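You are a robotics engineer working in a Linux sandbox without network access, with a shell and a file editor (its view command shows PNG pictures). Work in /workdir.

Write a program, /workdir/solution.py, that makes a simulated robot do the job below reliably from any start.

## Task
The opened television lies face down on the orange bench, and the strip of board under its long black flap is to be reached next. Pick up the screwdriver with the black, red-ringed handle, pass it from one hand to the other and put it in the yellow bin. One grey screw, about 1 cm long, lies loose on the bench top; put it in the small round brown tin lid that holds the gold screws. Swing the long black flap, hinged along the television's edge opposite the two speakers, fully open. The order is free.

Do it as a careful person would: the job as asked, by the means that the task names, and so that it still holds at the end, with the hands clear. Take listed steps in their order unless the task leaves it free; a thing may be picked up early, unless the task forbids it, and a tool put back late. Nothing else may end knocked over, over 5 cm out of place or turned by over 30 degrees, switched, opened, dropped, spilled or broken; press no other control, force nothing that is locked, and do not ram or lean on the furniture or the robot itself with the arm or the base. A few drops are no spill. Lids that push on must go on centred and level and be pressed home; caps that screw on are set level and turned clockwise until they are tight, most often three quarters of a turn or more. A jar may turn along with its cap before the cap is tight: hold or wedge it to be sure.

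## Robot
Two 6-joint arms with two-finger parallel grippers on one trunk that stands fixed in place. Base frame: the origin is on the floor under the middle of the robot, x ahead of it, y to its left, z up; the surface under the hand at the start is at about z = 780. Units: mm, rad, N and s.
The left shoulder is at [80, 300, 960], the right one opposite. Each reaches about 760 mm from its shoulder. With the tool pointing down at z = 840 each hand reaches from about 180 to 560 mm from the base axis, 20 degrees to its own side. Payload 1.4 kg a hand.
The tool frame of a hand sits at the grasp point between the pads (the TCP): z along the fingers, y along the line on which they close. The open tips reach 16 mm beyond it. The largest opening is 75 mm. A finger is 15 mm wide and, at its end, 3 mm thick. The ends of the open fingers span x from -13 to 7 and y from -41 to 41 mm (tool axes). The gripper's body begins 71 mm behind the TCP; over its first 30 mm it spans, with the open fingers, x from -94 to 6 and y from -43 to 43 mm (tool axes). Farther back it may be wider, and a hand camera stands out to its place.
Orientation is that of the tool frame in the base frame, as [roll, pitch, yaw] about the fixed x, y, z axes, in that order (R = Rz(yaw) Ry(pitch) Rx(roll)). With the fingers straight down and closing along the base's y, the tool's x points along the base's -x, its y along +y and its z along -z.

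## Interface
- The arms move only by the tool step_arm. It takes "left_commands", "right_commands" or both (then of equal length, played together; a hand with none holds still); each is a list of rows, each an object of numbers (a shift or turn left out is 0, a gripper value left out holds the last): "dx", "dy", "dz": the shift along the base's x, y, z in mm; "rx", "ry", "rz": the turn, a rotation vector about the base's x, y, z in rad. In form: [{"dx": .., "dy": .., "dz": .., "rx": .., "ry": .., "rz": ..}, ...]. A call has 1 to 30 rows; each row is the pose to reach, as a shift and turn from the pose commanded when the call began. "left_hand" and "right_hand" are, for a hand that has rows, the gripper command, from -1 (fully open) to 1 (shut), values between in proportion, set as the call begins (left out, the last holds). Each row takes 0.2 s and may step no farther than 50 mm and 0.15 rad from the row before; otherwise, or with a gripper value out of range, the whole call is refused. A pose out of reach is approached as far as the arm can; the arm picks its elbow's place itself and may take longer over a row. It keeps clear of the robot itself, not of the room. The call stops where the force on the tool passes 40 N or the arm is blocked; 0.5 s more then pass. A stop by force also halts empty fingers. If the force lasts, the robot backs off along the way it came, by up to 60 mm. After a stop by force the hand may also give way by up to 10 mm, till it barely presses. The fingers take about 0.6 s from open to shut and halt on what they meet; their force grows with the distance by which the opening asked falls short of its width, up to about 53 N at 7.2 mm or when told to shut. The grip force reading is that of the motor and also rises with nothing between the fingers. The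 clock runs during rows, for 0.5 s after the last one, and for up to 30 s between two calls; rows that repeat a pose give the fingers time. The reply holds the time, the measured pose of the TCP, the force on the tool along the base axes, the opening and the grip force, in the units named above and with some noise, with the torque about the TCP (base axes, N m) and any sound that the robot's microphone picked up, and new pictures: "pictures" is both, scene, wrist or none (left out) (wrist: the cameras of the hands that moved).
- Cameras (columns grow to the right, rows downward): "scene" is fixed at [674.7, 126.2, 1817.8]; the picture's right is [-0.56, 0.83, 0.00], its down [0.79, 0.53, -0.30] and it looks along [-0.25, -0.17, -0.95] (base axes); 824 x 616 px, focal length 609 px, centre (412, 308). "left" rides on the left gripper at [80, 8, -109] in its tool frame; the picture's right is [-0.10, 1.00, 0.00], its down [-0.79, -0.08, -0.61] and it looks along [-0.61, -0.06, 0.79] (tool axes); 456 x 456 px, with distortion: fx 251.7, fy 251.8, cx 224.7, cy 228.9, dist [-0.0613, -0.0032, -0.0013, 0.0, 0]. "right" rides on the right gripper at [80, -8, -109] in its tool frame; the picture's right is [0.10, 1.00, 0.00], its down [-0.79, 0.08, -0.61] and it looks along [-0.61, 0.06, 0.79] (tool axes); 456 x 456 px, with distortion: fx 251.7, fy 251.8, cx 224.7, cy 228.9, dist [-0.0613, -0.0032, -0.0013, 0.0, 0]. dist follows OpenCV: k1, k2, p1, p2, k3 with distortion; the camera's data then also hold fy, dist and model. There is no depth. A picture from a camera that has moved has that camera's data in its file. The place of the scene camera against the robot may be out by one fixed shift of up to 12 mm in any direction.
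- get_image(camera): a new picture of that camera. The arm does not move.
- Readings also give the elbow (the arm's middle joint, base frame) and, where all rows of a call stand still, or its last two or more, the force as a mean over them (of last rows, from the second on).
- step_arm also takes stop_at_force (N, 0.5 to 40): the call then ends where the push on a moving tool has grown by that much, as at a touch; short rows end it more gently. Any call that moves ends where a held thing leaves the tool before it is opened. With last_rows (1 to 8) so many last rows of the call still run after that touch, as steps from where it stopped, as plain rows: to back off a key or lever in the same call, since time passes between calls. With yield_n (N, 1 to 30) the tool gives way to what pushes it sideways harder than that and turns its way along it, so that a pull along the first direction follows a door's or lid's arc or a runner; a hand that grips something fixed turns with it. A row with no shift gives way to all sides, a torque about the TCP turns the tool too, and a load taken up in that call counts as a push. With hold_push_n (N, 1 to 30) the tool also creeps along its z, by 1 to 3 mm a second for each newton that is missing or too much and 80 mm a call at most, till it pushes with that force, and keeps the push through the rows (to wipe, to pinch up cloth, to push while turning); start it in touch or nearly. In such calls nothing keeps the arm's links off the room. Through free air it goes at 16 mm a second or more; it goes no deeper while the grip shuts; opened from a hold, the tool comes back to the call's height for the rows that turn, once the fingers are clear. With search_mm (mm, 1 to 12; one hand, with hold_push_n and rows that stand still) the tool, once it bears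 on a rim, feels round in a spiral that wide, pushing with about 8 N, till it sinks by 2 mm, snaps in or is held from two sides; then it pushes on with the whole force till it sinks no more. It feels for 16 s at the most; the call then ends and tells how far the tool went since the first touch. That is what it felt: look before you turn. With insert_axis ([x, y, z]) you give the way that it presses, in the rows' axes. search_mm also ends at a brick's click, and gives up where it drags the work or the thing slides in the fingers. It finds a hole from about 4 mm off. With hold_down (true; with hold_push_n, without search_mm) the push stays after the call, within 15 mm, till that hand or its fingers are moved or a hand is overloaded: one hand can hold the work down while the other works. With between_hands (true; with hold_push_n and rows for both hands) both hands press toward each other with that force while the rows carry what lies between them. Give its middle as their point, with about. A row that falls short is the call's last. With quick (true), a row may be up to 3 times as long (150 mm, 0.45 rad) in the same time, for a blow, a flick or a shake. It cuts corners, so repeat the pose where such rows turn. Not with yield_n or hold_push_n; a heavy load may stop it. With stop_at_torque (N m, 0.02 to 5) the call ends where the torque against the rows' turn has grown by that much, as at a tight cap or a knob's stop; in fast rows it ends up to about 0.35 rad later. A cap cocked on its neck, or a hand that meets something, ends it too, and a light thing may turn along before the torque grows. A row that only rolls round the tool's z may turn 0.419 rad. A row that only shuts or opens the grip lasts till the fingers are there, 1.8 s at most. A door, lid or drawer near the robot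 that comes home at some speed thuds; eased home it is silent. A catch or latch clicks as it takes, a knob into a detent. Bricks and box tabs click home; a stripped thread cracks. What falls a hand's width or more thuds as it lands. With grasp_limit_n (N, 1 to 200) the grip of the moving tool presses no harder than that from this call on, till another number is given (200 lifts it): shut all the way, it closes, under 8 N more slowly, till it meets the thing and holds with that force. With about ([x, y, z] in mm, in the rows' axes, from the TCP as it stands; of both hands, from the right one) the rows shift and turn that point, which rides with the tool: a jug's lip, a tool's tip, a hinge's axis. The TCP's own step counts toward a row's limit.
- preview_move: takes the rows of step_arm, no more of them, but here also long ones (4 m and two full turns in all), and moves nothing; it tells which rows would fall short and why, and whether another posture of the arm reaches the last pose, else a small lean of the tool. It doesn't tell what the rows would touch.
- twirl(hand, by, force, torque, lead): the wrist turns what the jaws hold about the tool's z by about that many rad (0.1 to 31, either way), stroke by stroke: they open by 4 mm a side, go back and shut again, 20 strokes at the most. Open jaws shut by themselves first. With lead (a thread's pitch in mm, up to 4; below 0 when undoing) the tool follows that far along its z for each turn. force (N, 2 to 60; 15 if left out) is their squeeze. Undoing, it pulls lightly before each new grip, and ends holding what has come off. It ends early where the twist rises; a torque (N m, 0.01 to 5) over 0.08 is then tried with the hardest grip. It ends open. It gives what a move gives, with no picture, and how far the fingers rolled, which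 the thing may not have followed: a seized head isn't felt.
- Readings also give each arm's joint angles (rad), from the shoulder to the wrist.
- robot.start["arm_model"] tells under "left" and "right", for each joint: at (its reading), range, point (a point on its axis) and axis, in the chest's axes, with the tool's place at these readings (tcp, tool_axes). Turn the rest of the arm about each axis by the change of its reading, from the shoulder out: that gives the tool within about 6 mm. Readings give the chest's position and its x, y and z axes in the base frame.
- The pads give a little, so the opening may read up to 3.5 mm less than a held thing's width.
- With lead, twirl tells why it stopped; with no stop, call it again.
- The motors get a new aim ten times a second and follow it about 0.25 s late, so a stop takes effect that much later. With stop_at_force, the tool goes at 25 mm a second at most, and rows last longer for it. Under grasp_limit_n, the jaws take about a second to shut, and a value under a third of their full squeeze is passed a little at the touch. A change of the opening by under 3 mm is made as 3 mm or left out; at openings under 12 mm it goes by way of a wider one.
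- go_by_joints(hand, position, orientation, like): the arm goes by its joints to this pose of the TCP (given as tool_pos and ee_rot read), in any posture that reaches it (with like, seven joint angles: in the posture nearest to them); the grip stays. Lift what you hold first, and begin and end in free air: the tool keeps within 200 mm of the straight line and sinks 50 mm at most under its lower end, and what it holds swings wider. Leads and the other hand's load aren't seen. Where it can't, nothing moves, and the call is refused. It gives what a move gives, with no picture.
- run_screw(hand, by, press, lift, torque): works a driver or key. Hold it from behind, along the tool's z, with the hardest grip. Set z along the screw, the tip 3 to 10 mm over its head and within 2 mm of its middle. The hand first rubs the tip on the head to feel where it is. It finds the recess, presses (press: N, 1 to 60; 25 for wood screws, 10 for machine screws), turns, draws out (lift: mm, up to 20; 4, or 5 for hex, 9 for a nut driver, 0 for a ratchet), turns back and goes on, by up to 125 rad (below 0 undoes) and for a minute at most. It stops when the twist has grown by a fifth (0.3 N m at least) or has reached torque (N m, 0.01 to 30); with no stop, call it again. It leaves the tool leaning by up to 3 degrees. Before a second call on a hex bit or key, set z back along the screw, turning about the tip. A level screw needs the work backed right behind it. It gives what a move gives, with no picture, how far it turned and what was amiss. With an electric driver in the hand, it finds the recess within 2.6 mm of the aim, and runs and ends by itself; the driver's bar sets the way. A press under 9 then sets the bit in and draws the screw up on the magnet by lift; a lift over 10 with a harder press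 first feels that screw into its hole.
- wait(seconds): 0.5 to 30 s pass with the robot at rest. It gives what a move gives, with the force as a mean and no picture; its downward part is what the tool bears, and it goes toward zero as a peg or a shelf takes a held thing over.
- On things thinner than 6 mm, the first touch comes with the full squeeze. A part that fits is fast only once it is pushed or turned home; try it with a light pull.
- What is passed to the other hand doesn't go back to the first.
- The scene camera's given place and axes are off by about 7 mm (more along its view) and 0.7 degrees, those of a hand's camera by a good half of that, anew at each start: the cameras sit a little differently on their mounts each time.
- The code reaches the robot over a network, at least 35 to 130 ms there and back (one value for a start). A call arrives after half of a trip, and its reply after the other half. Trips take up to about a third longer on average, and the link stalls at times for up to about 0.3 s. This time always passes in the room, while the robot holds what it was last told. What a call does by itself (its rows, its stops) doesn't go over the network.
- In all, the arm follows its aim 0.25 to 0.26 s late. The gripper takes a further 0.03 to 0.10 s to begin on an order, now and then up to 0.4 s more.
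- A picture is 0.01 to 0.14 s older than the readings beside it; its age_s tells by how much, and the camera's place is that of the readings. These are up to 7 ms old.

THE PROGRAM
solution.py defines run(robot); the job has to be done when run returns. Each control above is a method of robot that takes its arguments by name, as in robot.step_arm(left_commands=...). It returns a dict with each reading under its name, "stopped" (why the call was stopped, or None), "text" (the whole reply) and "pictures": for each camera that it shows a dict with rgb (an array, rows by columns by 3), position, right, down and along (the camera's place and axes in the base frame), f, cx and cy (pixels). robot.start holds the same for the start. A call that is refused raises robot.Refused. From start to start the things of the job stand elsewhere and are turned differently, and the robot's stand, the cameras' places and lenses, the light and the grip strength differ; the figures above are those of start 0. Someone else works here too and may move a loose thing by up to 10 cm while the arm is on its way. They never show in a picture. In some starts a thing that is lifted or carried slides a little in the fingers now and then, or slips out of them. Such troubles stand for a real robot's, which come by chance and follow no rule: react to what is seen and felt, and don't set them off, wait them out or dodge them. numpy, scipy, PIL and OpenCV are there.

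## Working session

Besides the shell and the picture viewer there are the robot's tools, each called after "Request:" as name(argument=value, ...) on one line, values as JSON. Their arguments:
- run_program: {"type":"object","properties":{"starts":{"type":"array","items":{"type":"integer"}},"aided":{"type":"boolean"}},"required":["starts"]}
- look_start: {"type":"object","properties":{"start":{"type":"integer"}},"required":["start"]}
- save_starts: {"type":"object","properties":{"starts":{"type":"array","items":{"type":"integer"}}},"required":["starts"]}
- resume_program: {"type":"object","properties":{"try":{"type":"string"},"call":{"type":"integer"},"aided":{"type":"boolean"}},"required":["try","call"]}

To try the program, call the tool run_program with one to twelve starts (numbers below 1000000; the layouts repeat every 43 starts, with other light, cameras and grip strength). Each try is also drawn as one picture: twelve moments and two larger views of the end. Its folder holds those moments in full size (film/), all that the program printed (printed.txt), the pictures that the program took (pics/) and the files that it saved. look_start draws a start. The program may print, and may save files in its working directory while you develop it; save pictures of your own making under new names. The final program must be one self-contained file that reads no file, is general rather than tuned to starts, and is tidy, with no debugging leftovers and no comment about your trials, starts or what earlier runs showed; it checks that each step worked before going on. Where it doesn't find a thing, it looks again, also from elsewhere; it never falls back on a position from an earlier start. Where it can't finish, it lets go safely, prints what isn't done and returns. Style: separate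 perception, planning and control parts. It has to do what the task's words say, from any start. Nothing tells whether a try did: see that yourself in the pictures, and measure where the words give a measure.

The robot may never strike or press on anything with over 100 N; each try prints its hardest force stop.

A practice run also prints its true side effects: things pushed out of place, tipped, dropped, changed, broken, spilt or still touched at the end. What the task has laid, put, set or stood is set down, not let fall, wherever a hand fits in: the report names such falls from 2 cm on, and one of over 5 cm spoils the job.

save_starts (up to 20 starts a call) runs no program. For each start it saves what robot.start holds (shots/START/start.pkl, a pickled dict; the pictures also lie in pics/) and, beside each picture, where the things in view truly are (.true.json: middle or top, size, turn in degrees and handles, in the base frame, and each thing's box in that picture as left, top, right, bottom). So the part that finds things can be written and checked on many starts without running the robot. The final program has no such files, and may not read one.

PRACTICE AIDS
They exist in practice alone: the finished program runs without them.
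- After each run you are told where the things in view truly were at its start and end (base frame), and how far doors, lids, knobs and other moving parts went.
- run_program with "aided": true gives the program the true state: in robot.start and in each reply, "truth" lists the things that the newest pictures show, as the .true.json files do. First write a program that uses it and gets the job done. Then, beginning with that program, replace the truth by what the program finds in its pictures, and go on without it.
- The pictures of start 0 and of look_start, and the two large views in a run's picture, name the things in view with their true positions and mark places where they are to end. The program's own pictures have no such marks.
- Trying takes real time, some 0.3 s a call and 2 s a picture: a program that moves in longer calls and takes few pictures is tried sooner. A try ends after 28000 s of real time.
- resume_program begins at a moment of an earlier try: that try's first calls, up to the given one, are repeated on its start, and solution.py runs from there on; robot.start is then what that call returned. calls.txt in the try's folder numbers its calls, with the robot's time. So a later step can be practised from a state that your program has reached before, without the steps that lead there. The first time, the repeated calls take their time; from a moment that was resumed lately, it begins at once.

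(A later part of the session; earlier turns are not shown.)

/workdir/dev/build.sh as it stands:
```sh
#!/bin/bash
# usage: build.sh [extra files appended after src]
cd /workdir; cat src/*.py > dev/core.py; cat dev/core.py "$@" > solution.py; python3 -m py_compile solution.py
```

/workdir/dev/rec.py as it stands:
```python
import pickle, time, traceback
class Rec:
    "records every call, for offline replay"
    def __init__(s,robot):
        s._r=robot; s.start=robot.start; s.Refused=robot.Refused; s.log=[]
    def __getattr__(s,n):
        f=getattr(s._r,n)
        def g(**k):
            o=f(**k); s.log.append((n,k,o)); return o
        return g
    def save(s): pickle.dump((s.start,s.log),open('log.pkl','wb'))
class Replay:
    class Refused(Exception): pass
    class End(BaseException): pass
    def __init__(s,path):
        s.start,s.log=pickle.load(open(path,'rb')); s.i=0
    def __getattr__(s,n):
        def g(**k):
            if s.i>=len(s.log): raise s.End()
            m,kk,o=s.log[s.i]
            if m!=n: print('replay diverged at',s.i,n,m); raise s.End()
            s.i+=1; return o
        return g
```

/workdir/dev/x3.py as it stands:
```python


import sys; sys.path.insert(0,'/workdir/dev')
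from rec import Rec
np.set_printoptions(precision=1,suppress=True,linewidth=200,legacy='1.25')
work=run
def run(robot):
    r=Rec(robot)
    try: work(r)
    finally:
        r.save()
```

```bash
cd /workdir && cat src/c_things.py
```

```text
# =================================================================================================
# Perception: the things
# =================================================================================================

def circle(radius, z, count=24):
    return np.array([radius * heading(a) + z * UP for a in np.arange(count) * 2 * np.pi / count])


@dataclass(frozen=True)
class Sighting:
    pose: Pose
    contrast: float         # mean over the whole outline
    seen: float             # share of the outline that is in view

    @property
    def clarity(self):
        return self.contrast / max(self.seen, 0.3)


class Shape:
    """A convex thing that lies flat and stands out by its colour."""

    corners: np.ndarray
    LEAST_CLARITY: float
    LEAST_SEEN = 0.5
    WIDTHS = (8, 4, 2)

    def likeness(self, view):
        raise NotImplementedError

    def guesses(self, view):
        raise NotImplementedError

    def fit(self, views, guesses):
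        """The best pose next to any of the guesses, from coarse to fine."""
        radius = np.linalg.norm(self.corners[:, :2], axis=1).max()
        height = guesses[0].p[2]
        images = [(view, self.likeness(view), view.free) for view in views]

        def pose(x):
            return Pose.flat([x[0], x[1], height], x[2] / radius)

        def score(x):
            corners = pose(x).apply(self.corners)
            return sum(outline.contrast(corners) for outline in outlines) / len(views)

        trials = [np.r_[guess.p[:2], guess.yaw * radius] for guess in guesses]
        for width in self.WIDTHS:
            outlines = [Outline(*image, max(1.3, width / image[0].pixel_size(guesses[0].p)))
                        for image in images]
            peaks = sorted((climb(score, x, width) for x in trials), key=lambda peak: -peak[1])
            trials = [x for x, _ in peaks[:4]]
        best = pose(trials[0])
        seen = np.mean([outline.steps(best.apply(self.corners))[1] for outline in outlines])
        return Sighting(best, peaks[0][1], float(seen))

    def find(self, view, expected=None):
        """The thing's pose in a view, or None."""
        guesses = ([expected] if expected else []) + self.guesses(view)
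        if not guesses:
            return None
        sighting = self.fit([view], guesses)
        good = sighting.clarity > self.LEAST_CLARITY and sighting.seen > self.LEAST_SEEN
        return sighting.pose if good else None


def stands_out(view, likeness, area, z, inside, around, yaws=(0.0,)):
    """The pose at which the points `inside` most exceed all groups of points `around` but one."""
    image = blurred(view.sample(likeness, area.points(z)), 1.0)

    def mean_at(points, yaw):
        cells = np.round(points[:, :2] @ rotation(UP * yaw)[:2, :2].T / area.step).astype(int)
        half = abs(cells).max(0)
        kernel = np.zeros(2 * half + 1, np.float32)
        np.add.at(kernel, tuple((cells + half).T), 1 / len(cells))
        return cv2.filter2D(image, -1, kernel, borderType=cv2.BORDER_CONSTANT)

    scores = np.array([mean_at(inside, yaw) - np.sort([mean_at(g, yaw) for g in around], 0)[-2]
                       for yaw in yaws])
    turn, row, column = np.unravel_index(scores.argmax(), scores.shape)
    return area.point(row, column, z), yaws[turn]


class Bin(Shape):
    """Its x runs along its length, towards the low end."""

    HALF_LENGTH, HALF_WIDTH, HEIGHT, WALL = 88, 62, 75, 3
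    LEAST_CLARITY = 0.35
    WIDTHS = (20, 8, 3)
    corners = np.vstack([grid([-88, 0, 88], [-62, 0, 62], [0, 55]),
                         grid([-88, -36, 16, 68], [-62, 0, 62], [75])])

    def likeness(self, view):
        """Yellow, with the hole filled that its label leaves."""
        yellow = view.colours.yellow
        solid = ndimage.binary_fill_holes(cv2.dilate(np.uint8(yellow > 0.5), disc(2)))
        return np.maximum(yellow, cv2.erode(np.uint8(solid), disc(3)))

    def guesses(self, view):
        count, _, boxes, middles = cv2.connectedComponentsWithStats(view.yellow_patches)
        if count < 2:
            return []
        places = view.on_plane(middles[1:], BENCH_Z + self.HEIGHT / 2)
        sizes = boxes[1:, cv2.CC_STAT_AREA] * view.pixel_size(places) ** 2 * WORKSPACE.holds(places)
        x, y, _ = places[sizes.argmax()]
        turns = np.arange(12) * 30 * DEG
        return [Pose.flat([x, y, BENCH_Z], yaw) for yaw in turns] if sizes.max() > 5000 else []


class Lid:
    """Known by the two circles of its rim and its floor; on bare wood its colour tells little."""

    RADIUS, HEIGHT = 25, 9
    FLOOR_Z = BENCH_Z + 1
    RANGE = Area(290, 760, -580, 80, 1.25)
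    LEAST_ROUNDNESS = 0.4
    LEAST_GREYNESS = 0.05

    @classmethod
    def roundness(cls, view, area, z, radius):
        """For each place, how well the edges in the plane `z` follow a circle about it."""
        points = area.points(z)
        image = view.sample(np.log(view.rgb.astype(np.float32) + 15), points)
        down, across = np.gradient(blurred(image, 0.7), area.step, axis=(0, 1))
        edges = ((down + 1j * across) ** 2).sum(2) / ((down ** 2 + across ** 2).sum(2) + 0.06 ** 2)
        edges *= cv2.erode(view.sample(view.free, points), disc(2))
        half = int((radius + 4) / area.step)
        x, y = np.mgrid[-half:half + 1, -half:half + 1] * area.step
        ring = np.exp(-(np.hypot(x, y) - radius) ** 2 / 2)
        kernel = ring / ring.sum() * np.exp(2j * np.arctan2(y, x))
        return sum(cv2.filter2D(part(edges), -1, part(kernel)) for part in (np.real, np.imag))

    @classmethod
    def rate(cls, view, area):
        colours = view.colours
        brown = band(colours.hue, 15, 70, 5) * band(colours.saturation, 0.12, 0.85, 0.08)
        brown = blurred(view.sample(brown * (1 - colours.orange * (colours.hue < 22)),
                                    area.points(cls.FLOOR_Z)), 10 / area.step)
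        rim = cls.roundness(view, area, BENCH_Z + cls.HEIGHT, cls.RADIUS - 0.5)
        floor = cls.roundness(view, area, cls.FLOOR_Z, cls.RADIUS - 0.5)
        return (rim + floor) / 2 * ramp(brown, 0.1, 0.4)

    @classmethod
    def find(cls, view, area=RANGE):
        """The middle of the lid's floor, or None."""
        for _ in range(2):
            rating = cls.rate(view, area)
            place = area.point(*np.unravel_index(rating.argmax(), rating.shape), cls.FLOOR_Z)
            area = Area.around(place, 40, 0.7)
        cls.last = rating.max()
        return place if rating.max() > cls.LEAST_ROUNDNESS else None

    @classmethod
    def greyness(cls, view, place):
        """How much the greyest spot in the lid stands out from the brown and the gold."""
        red, _, blue = cv2.split(np.log(view.colours.rgb + 0.05))
        points = Area.around(place, cls.RADIUS + 5, 0.5).points(cls.FLOOR_Z + 4)
        inside = np.linalg.norm((points - place)[..., :2], axis=-1) < cls.RADIUS - 3
        inside &= cv2.erode(view.sample(view.free, points), disc(5)) > 0
        grey = blurred(view.sample(blue - red, points), 2.5)[inside]
        return float(grey.max() - np.median(grey)) if inside.any() else 0.0


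class Flap(Shape):
    """Its origin is the middle of the hinge, its y the hinge's axis; x points off the television."""

    HALF_LENGTH, WIDTH = 160, 31
    HINGE_Z = BENCH_Z + 24
    SHUT, OPEN = 15 * DEG, 145 * DEG
    LEAST_CLARITY = 0.25
    LEAST_SEEN = 0.35

    def __init__(self, angle=SHUT):
        self.corners = np.array([self.across(angle, radius) + y * Y_AXIS for radius in (0, self.WIDTH)
                                 for y in np.linspace(-self.HALF_LENGTH, self.HALF_LENGTH, 5)])

    @staticmethod
    def across(angle, radius):
        return radius * np.array([-np.cos(angle), 0, np.sin(angle)])

    @classmethod
    def is_open(cls, views, pose):
        """When open, it hides the cloth that lies behind the television."""
        points = pose.apply([[cls.across(cls.OPEN, radius) + y * Y_AXIS for y in range(-150, 151, 5)]
                             for radius in (20, 23, 26)])
        seen = sum(view.sample(view.free, points).sum() for view in views)
        cloth = sum(view.sample(view.colours.teal * view.free, points).sum() for view in views)
        note('flap seen', seen, cloth)
        return cloth < 0.3 * seen

    def likeness(self, view):
        red, green, _ = cv2.split(blurred(view.rgb.astype(np.float32), 0.7) + 8)
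        neutral = ramp(red / green, 0.65, 0.9) * ramp(-red / green, -1.6, -1.3)
        return neutral * ramp(-view.colours.value / view.colours.light, -0.7, -0.45)

    def guesses(self, view):
        along = np.arange(-150, 151, 6)
        ends = [grid([-8, 0, 8], side * np.array([168, 174])) for side in (-1, 1)]
        sides = [grid([u], half) for u in (-34, 26) for half in np.split(along[1:], 2)]
        place, yaw = stands_out(view, self.likeness(view) * view.free, Area(450, 830, -150, 640, 3.0),
                                self.HINGE_Z + 4, grid([-8, 0, 8], along), ends + sides,
                                np.arange(-24, 25, 3) * DEG)
        hinge = place + heading(yaw) * self.WIDTH / 2
        return [Pose.flat([*hinge[:2], self.HINGE_Z], yaw)]


class Screwdriver:
    """Known by the red rings of its black handle. Its x runs from the butt to the tip."""

    LENGTH, HANDLE, RADIUS = 129, 89, 9.5
    RINGS = np.array([2.0, 32.0, 54.5, 87.5])
    RING_RADII = np.array([8.0, 7.5, 5.8, 5.3])
    BLACK = np.array([12.0, 22.0, 43.0, 66.0, 76.0])
    PIECES = [grid([0, HANDLE], [-9.5, 9.5], [-9.5, 9.5]), grid([HANDLE, LENGTH], [-2, 2], [-2, 2])]

    @staticmethod
    def pose(butt, direction):
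        x = unit(direction)
        y = unit(np.cross(UP, x))
        return Pose(np.array(butt, float), np.array([x, y, np.cross(x, y)]).T)

    @classmethod
    def ring_pixels(cls, view, pose):
        """Where the middles of the rings' visible halves are seen."""
        axis = pose.R[:, 0]
        middles = pose.p + np.outer(cls.RINGS, axis)
        outward = view.pose.p - middles
        outward -= np.outer(outward @ axis, axis)
        outward /= np.linalg.norm(outward, axis=1, keepdims=True)
        return view.project(middles + outward * (cls.RING_RADII * np.pi / 4)[:, None])

    @staticmethod
    def red_spots(view, whole=True):
        """Column, row and length of each red spot; with `whole`, of those wholly in view."""
        red = view.colours.red
        labels, count = ndimage.label(red > 0.3)
        hidden = cv2.dilate(1 - view.free, disc(1), borderValue=1) * whole
        index = np.arange(1, count + 1)
        sizes = ndimage.sum(red, labels, index)
        index = index[(sizes > 1) & (sizes < 1500) & (ndimage.sum(hidden, labels, index) == 0)]
        members, spots = ndimage.value_indices(labels, ignore_value=0), []
        for label in index:
            pixels, weights = np.array(members[label][::-1]), red[members[label]]
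            spread = np.linalg.eigvalsh(np.cov(pixels, aweights=weights, bias=True))[1]
            spots.append([*np.average(pixels, 1, weights), np.sqrt(12 * spread + 1)])
        return np.reshape(spots, (-1, 3))

    @classmethod
    def paired(cls, view, pose, spots, reach):
        """Indices of the rings that have a red spot within `reach` mm, and those spots."""
        if not len(spots):
            return np.zeros(0, int), spots
        gaps, nearest = cKDTree(spots[:, :2]).query(cls.ring_pixels(view, pose))
        rings = np.flatnonzero(gaps * view.pixel_size(pose.p) < reach)
        return rings, spots[nearest[rings]]

    @classmethod
    def find(cls, view, height):
        """The pose of the screwdriver if it lies level at about this height, else None.

        Of the two inner rings, the one nearer to the butt is the wider.
        """
        spots = cls.red_spots(view)
        if len(spots) < 3:
            return None
        places = view.on_plane(spots[:, :2], height + 5) - 5 * UP
        dark = ramp(-view.colours.value / view.colours.light, -0.6, -0.4)
        best, least_miss = None, 2.5
        for i, j in permutations(range(len(spots)), 2):
            span = places[j] - places[i]
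            spaced = 0.75 < np.linalg.norm(span) / (cls.RINGS[2] - cls.RINGS[1]) < 1.3
            if not (spaced and 0.98 < spots[i, 2] / spots[j, 2] < 1.8):
                continue
            pose = cls.pose(places[i] - unit(span) * cls.RINGS[1], span)
            if len(cls.paired(view, pose, spots, 11)[0]) < 3:
                continue
            pose = cls.fit([view], pose, [20, 20, 12, 20, 3])
            rings, seen = cls.paired(view, pose, spots, 11)
            black = view.sample(dark, pose.apply(np.outer(cls.BLACK, X_AXIS))[None], 1.0).mean()
            if len(rings) < 3 or black < 0.7:
                continue
            miss = np.linalg.norm(cls.ring_pixels(view, pose)[rings] - seen[:, :2], axis=1).mean()
            if miss < least_miss:
                best, least_miss = pose, miss
        return best

    @classmethod
    def fit(cls, views, guess, slack, whole=True):
        """Refines a pose by the rings that the views show.

        `slack` is how far it may be off: along the guess's three axes, and by how much the
        handle's two ends may differ along its y and z.
        """
        pairs = [(view, *cls.paired(view, guess, cls.red_spots(view, whole), 11)) for view in views]

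        def pose(x):
            half = np.r_[cls.HANDLE, x[3:]] / 2
            middle = x[:3] + X_AXIS * cls.HANDLE / 2
            return cls.pose(guess.apply(middle - half), guess.R @ half)

        def misses(x):
            return np.concatenate([(cls.ring_pixels(view, pose(x))[rings] - spots[:, :2]).ravel()
                                   for view, rings, spots in pairs] + [x / slack])

        return pose(optimize.least_squares(misses, np.zeros(5), loss="soft_l1").x)

    @classmethod
    def track(cls, view, guess, slack):
        """The pose near `guess`, though it may have slid lengthwise, that a view shows; or None."""
        spots, best, best_score = cls.red_spots(view, whole=False), None, 0.9
        for slide in (0, -9, 9, -18, 18):
            pose = cls.fit([view], guess.shifted(slide * guess.R[:, 0]), slack, whole=False)
            rings, seen = cls.paired(view, pose, spots, 4)
            misses = np.linalg.norm(cls.ring_pixels(view, pose)[rings] - seen[:, :2], axis=1)
            moved = np.linalg.norm(pose.p - guess.p) + 50 * np.linalg.norm(pose.R[:, 0] - guess.R[:, 0])
            score = np.sum(1 / (1 + misses ** 2 / 9)) - moved / 40
            if score > best_score:
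                best, best_score = pose, score
                cls.last = (rings, misses.round(1), round(moved, 1))
        return best


def consensus(values, weights):
    """A weighted median along the first axis; zero where nothing has weight."""
    order = np.argsort(values, 0)
    values = np.take_along_axis(values, order, 0)
    totals = np.take_along_axis(np.broadcast_to(weights, values.shape), order, 0).cumsum(0)
    middles = [np.take_along_axis(values, (totals >= share * totals[-1]).argmax(0)[None], 0)[0]
               for share in (0.4, 0.6)]
    return np.mean(middles, 0) * (totals[-1] > 0)


@dataclass(frozen=True)
class Speck:
    """A small grey spot on the bench: the screw if it stands proud, else a mark in the paint."""
    place: np.ndarray
    strength: float
    views: int
    bare: float             # share of the bench's own colours around it

    SURE = 0.075

    @property
    def merit(self):
        proud = band(self.place[2] - BENCH_Z, 3, 10, 1.5)
        return self.strength * (0.1 + proud) * ramp(self.views, 0.5, 3) * ramp(self.bare, 0.4, 0.9)


class Screw:
    LENGTH, HEAD_HEIGHT = 10, 5
    SIZE = 2.1                  # scale of the spot that its head makes
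    HEIGHTS = BENCH_Z + np.arange(-3, 13.0)

    @classmethod
    def spottiness(cls, view, area, z):
        """Round spots that are greyer, but not much lighter, than what is around them."""
        red, _, blue = cv2.split(np.log(view.rgb.astype(np.float32) + 12))
        points = area.points(z)
        grey = blurred(view.sample(blue - 1.4 * red, points), cls.SIZE / area.step)
        (xx, xy), (_, yy) = (np.gradient(slope, area.step) for slope in np.gradient(grey, area.step))
        return cls.SIZE ** 2 * (-(xx + yy) / 2 - np.hypot((xx - yy) / 2, xy))

    @classmethod
    def weight(cls, view, area, z, hiding):
        """How much a view tells about each place: nothing where it is hidden, little from afar."""
        points = area.points(z)
        hidden = view.outline(hiding, 2) | view.yellow_patches | np.uint8(view.colours.teal > 0.5)
        free = view.sample(view.free & ~hidden, points)
        return cv2.erode(free, disc(5 / area.step)) / view.pixel_size(points) ** 2

    @classmethod
    def specks(cls, views, area, hiding, allowed, count=16):
        """The strongest spots in an area, each at the height at which the views agree on it."""
        z = BENCH_Z + 6
        weights = np.array([cls.weight(view, area, z, hiding) for view in views])
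        spots = consensus(np.array([cls.spottiness(view, area, z) for view in views]), weights)
        spots *= ramp((weights > 0).sum(0), 0.5, 3) * allowed(area.points(z))
        rows, columns = np.nonzero((spots == cv2.dilate(spots, disc(5 / area.step))) & (spots > 0))
        strongest = np.argsort(-spots[rows, columns])[:count]
        return [cls.examine([view for view, w in zip(views, weights[:, row, column]) if w],
                            area.point(row, column, z))
                for row, column in zip(rows[strongest], columns[strongest])]

    @classmethod
    def spot(cls, view, expected, reach):
        """Place and strength of the strongest spot within `reach` of where the screw is expected."""
        area = Area.around(expected, reach + 9, 0.4)
        points = area.points(expected[2])
        apart = np.linalg.norm(points - expected, axis=-1)
        spots = cls.spottiness(view, area, expected[2]) * (apart < reach)
        return points[np.unravel_index(spots.argmax(), spots.shape)], float(spots.max())

    @classmethod
    def examine(cls, views, place):
        area = Area.around(place, 14, 0.5)
        weights = np.array([view.pixel_size(place) ** -2 for view in views])
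        spots = np.array([[cls.spottiness(view, area, z) for z in cls.HEIGHTS] for view in views])
        spots = spots[:, :, 16:-16, 16:-16]
        stack = np.average(np.sqrt(np.maximum(spots, 0)), 0, weights)
        level, row, column = np.unravel_index(stack.argmax(), stack.shape)
        place = area.point(row + 16, column + 16, cls.HEIGHTS[level])
        around = (np.vstack([circle(7, BENCH_Z), circle(10, BENCH_Z)]) + place * [1, 1, 0])[None]
        bare = np.max([view.sample(view.colours.bench, around)[0] for view in views], 0).mean()
        strength = consensus(spots[:, level, row, column], weights)
        return Speck(place, float(strength), len(views), float(bare))
```

```bash
cd /workdir && cat src/d_planning.py
```

```text
# =================================================================================================
# Planning
# =================================================================================================

@dataclass(frozen=True)
class Block:
    """An upright box that reaches down without end; its pose is the middle of its top."""
    pose: Pose
    half_length: float
    half_width: float

    @staticmethod
    def on(frame, x, y, top, half_length, half_width):
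        middle = frame.apply([x, y, 0])
        return Block(Pose(np.array([*middle[:2], top]), frame.R), half_length, half_width)

    def distance(self, points):
        local = self.pose.local(points)
        beyond = np.c_[abs(local[:, :2]) - [self.half_length, self.half_width], local[:, 2]]
        return np.linalg.norm(np.maximum(beyond, 0), axis=1) + np.minimum(beyond.max(1), 0)


class Layout:
    """Where the things were last seen, and the room that they take."""

    TELEVISION_TOP = BENCH_Z + 19

    def __init__(self):
        self.flap = self.bin = self.lid = None

    def television(self):
        """Its back, its main board and the row of speakers."""
        if self.flap is None:
            return []
        return [Block.on(self.flap, -172, 0, self.TELEVISION_TOP, 178, 276),
                Block.on(self.flap, -198, -48, BENCH_Z + 46, 90, 96),
                Block.on(self.flap, -318, 0, BENCH_Z + 40, 20, 185)]

    def bin_walls(self):
        if self.bin is None:
            return []
        length, width, wall = Bin.HALF_LENGTH, Bin.HALF_WIDTH, Bin.WALL / 2
        top = BENCH_Z + Bin.HEIGHT
        return [block for side in (-1, 1)
                for block in (Block.on(self.bin, side * (length - wall), 0, top, wall, width),
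                              Block.on(self.bin, 0, side * (width - wall), top, length, wall))]

    def blocks(self, with_lid=True):
        bench = Block(Pose.flat([0, 0, BENCH_Z], 0), np.inf, np.inf)
        blocks = [bench] + self.television() + self.bin_walls()
        if with_lid and self.lid is not None:
            blocks += [Block.on(Pose.flat(self.lid, yaw), 0, 0, BENCH_Z + Lid.HEIGHT,
                                Lid.RADIUS, Lid.RADIUS / 2) for yaw in np.arange(3) * 60 * DEG]
        return blocks

    def floor_at(self, point):
        """The height of the surface under a point: the television's back, or the bench."""
        on_top = any(block.distance([[*point[:2], BENCH_Z]])[0] < 0 for block in self.television())
        return self.TELEVISION_TOP if on_top else BENCH_Z

    def in_bin(self, points):
        local = abs(self.bin.local(points))
        return (local[..., 0] < Bin.HALF_LENGTH) & (local[..., 1] < Bin.HALF_WIDTH)

    def on_open_bench(self, points):
        """Which points lie to the right of the television, and neither in the lid nor the bin."""
        clear = (self.flap.local(points)[..., 1] < -277) & ~self.in_bin(points)
        return clear & (np.linalg.norm((points - self.lid)[..., :2], axis=-1) > Lid.RADIUS + 8)

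    def free_spots(self):
        """Places to set something down: the television's bare corner, then the open bench."""
        bench = self.flap.apply(grid([-220, -140], range(-360, -700, -70), [BENCH_Z - Flap.HINGE_Z]))
        corner = self.flap.apply([-220, -215, self.TELEVISION_TOP - Flap.HINGE_Z])
        return [corner, *bench[~self.in_bin(bench)]]


def spread_over(pieces, spacing=7.0):
    """Points all over convex pieces, their corners among them."""
    points = []
    for corners in pieces:
        for a, b in combinations(corners, 2):
            points.append(np.linspace(a, b, int(np.linalg.norm(b - a) / spacing) + 2))
    points = np.vstack(pieces + points)
    return points[np.unique(np.round(points / spacing), axis=0, return_index=True)[1]]


class Body:
    """A hand with its camera, its wrist and its load, as points in the tool frame."""

    CAMERA = np.array([80.0, 0, -109])
    FIXED = [grid([70, 104], [-26, 26], [-136, -102]), grid([0, 80], [-12, 12], [-150, -125]),
             np.vstack([circle(65, z, 8) - 44 * X_AXIS for z in (-200, -150)])]
    NEAR_TIP = 35

    def __init__(self, opening, load=()):
        hand, held = spread_over(hand_pieces(opening) + self.FIXED), [np.zeros((0, 3))]
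        if load:
            held = [spread_over(list(load))]
        self.points = np.vstack([hand] + held)
        from_tip = np.linalg.norm(self.points - TIP, axis=1)
        self.upper = (from_tip > self.NEAR_TIP + opening / 2) & (np.arange(len(from_tip)) < len(hand))
        self.doubt = 0.03 * from_tip

    def lowest(self, axes):
        """Height of the lowest point over the middle of the fingers' ends."""
        return float(((self.points - TIP) @ axes[2]).min())

    def clearance(self, pose, blocks, may_land=True):
        """The least gap to the blocks; the fingers and the load may land on those beneath them."""
        points = pose.apply(self.points)
        bottom, gaps = points[:, 2].min(), []
        for block in blocks:
            beneath = may_land and block.pose.p[2] < bottom + 3
            chosen = self.upper if beneath else slice(None)
            gaps.append((block.distance(points[chosen]) - self.doubt[chosen]).min())
        return min(gaps)

    def sight(self, pose, blocks):
        """By how much the camera's line of sight to the fingers' ends passes the blocks."""
        line = pose.apply(np.linspace(TIP, self.CAMERA, 40)[3:])
        return min((block.distance(line).min() for block in blocks), default=np.inf)


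def best_pose(arm, options, body, blocks, screens=(), least_gap=2.0):
    """Of (cost, pose) options the cheapest one that is clear, in reach and not behind `screens`."""
    rated = []
    for cost, pose in options:
        gap = body.clearance(pose, blocks)
        if gap > least_gap:
            hidden = body.sight(pose, screens) < 6
            rated.append((cost + max(18 - gap, 0) ** 2 / 40 + 8 * hidden, pose))
    for _, pose in sorted(rated, key=lambda option: option[0]):
        if arm.reaches(pose) and arm.reaches(pose.at_height(SAFE_Z)):
            return pose
    raise Trouble(f"the {arm.side} hand has no clear way to {np.round(options[0][1].tip)}")


def hover_pose(arm, tip, turn):
    """A pose that looks down from `tip`, turned by `turn` if the arm can, and as upright as it can."""
    for share, lean in product((1, 0), range(0, 55, 5)):
        pose = Pose.of_tip(tip, hand_axes(arm.chain.azimuth(tip) + share * turn, lean * DEG))
        if arm.reaches(pose):
            return pose
    return Pose.of_tip(tip - 60 * heading(arm.chain.azimuth(tip)), pose.R)


def pinch_options(arm, point, opening, depth):
    """Hand poses with `point` between the pads and the fingers' lowest corner `depth` under it."""
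    azimuth, options = arm.chain.azimuth(point), []
    corners = grid([-TIP_HALF_WIDTH, TIP_HALF_WIDTH], [-opening / 2, opening / 2], [0])
    for turn, lean, tilt in product(range(-105, 106, 15), range(-20, 41, 10), range(-20, 21, 10)):
        axes = hand_axes(azimuth + turn * DEG, lean * DEG, tilt * DEG)
        height = -depth - (corners @ axes[2]).min()
        behind = axes[:, 2] * height / axes[2, 2]
        cost = (turn / 90) ** 2 + (lean / 20) ** 2 + (tilt / 10) ** 2
        options.append((cost, Pose.of_tip(point + behind, axes)))
    return options


def handle_grasp(screwdriver, station, axes, beyond=6.5):
    """The pose that has the handle between the pads, `station` mm from its butt."""
    return Pose.of_tip(screwdriver.apply(station * X_AXIS) + beyond * axes[:, 2], axes)


def handle_options(arm, screwdriver, stations):
    """Grasps of a lying screwdriver; `stations` has one for each way round that the hand can be."""
    options = []
    for (way, station), lean, tilt in product(stations.items(), range(-10, 31, 5), range(-30, 31, 5)):
        yaw = yaw_of(-way * screwdriver.R[:, 0])
        turn = wrapped(yaw - arm.chain.azimuth(screwdriver.p)) / DEG
        cost = (turn / 90) ** 2 + (lean / 12) ** 2 + (tilt / 15) ** 2 + 30 * (way < 0)
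        axes = hand_axes(yaw, lean * DEG, tilt * DEG)
        options.append((cost, handle_grasp(screwdriver, station, axes, 6.5 - abs(tilt) / 5)))
    return options


def holding_level(held, station, point, axes):
    """The tool pose for a held screwdriver with its `station` at `point`.

    `axes` are those of a hand that would hold it squarely across its fingers.
    """
    along = held.R[:, 0] * np.sign(held.R[0, 0])
    across = unit(Y_AXIS - along * along[1])
    tool = axes @ np.array([along, across, np.cross(along, across)])
    return Pose(point - tool @ held.apply(station * X_AXIS), tool)


def bin_options(arm, bin, held):
    """Tool poses that lay a held screwdriver on the floor of the bin."""
    options = []
    for half_turn, skew, shift, pitch, tilt in product((0, 180), (-20, 0, 20), (-12, 0, 12),
                                                       (-8, 0, 8), (-10, 0, 10)):
        yaw = bin.yaw + (half_turn + skew) * DEG
        turn = wrapped(yaw - arm.chain.azimuth(bin.p)) / DEG
        point = bin.apply([shift, 0, Bin.WALL + Screwdriver.RADIUS + abs(pitch)])
        pose = holding_level(held, Screwdriver.LENGTH / 2, point, hand_axes(yaw, pitch * DEG, tilt * DEG))
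        options.append(((turn / 90) ** 2 + abs(skew) / 20 + abs(shift) / 24 + abs(pitch) / 3
                        + abs(tilt) / 10, pose))
    return options


def resting_options(arm, places, held, station):
    """Tool poses that lay a held screwdriver down, best with its tip towards the arm."""
    options = []
    for (rank, place), turn, pitch in product(enumerate(places), range(-110, 111, 10), (0, 10)):
        azimuth = arm.chain.azimuth(place)
        pose = holding_level(held, station, place + (Screwdriver.RADIUS + pitch / 2) * UP,
                             hand_axes(azimuth + turn * DEG, pitch * DEG))
        away = (pose @ held).R[:, 0] @ heading(azimuth)
        options.append((10 * away + pitch / 5 + rank / 2, pose))
    return options


@dataclass(frozen=True)
class Handover:
    """Both hands hold the handle from above, each tilted to its own side, at its two ends."""
    giver: Pose
    taker_axes: np.ndarray

    TILT, TAKER_LEAN = 55 * DEG, 25 * DEG
    HEIGHT = BENCH_Z + 68

    @classmethod
    def plan(cls, giver, taker, layout, held, station):
        """Over the bare part of the television, low and as far from its edge as the arms allow."""
        body, blocks = Body(giver.opening, giver.load), layout.blocks()
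        middle = layout.flap.apply([-200, -215, 0])
        for back, pitch, rise in product(range(0, 160, 20), (0, 10), (0, 20, 40)):
            point = np.array([middle[0] - back, middle[1], cls.HEIGHT + rise])
            giver_axes, taker_axes = (rotation(-Y_AXIS * pitch * DEG) @ hand_axes(0, 0, side * cls.TILT)
                                      for side in (-1, 1))
            pose = holding_level(held, Screwdriver.HANDLE / 2, point, giver_axes)
            taker_axes = taker_axes @ rotation(-Y_AXIS * cls.TAKER_LEAN)
            grasp = handle_grasp(pose @ held, station, taker_axes)
            if (giver.reaches(pose) and taker.reaches(grasp)
                    and body.clearance(pose, blocks, may_land=False) > 12
                    and Body(FULL_OPENING / 2).clearance(grasp, blocks, may_land=False) > 12):
                return cls(pose, taker_axes)
        raise Trouble("the hands have no clear place to meet")


def travel_height(body, start, goal, blocks, least):
    """The lowest height of the fingers' ends, from `least` up, at which the way between is clear."""
    way = [start.towards(goal, share) for share in np.linspace(0, 1, 12)]
    for height in np.arange(least, SAFE_Z, 10):
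        if all(body.clearance(pose.at_height(height), blocks, may_land=False) > 10 for pose in way):
            return height
    return SAFE_Z
```

```bash
cd /workdir && dev/build.sh dev/x3.py && echo built
```

```text
built
```

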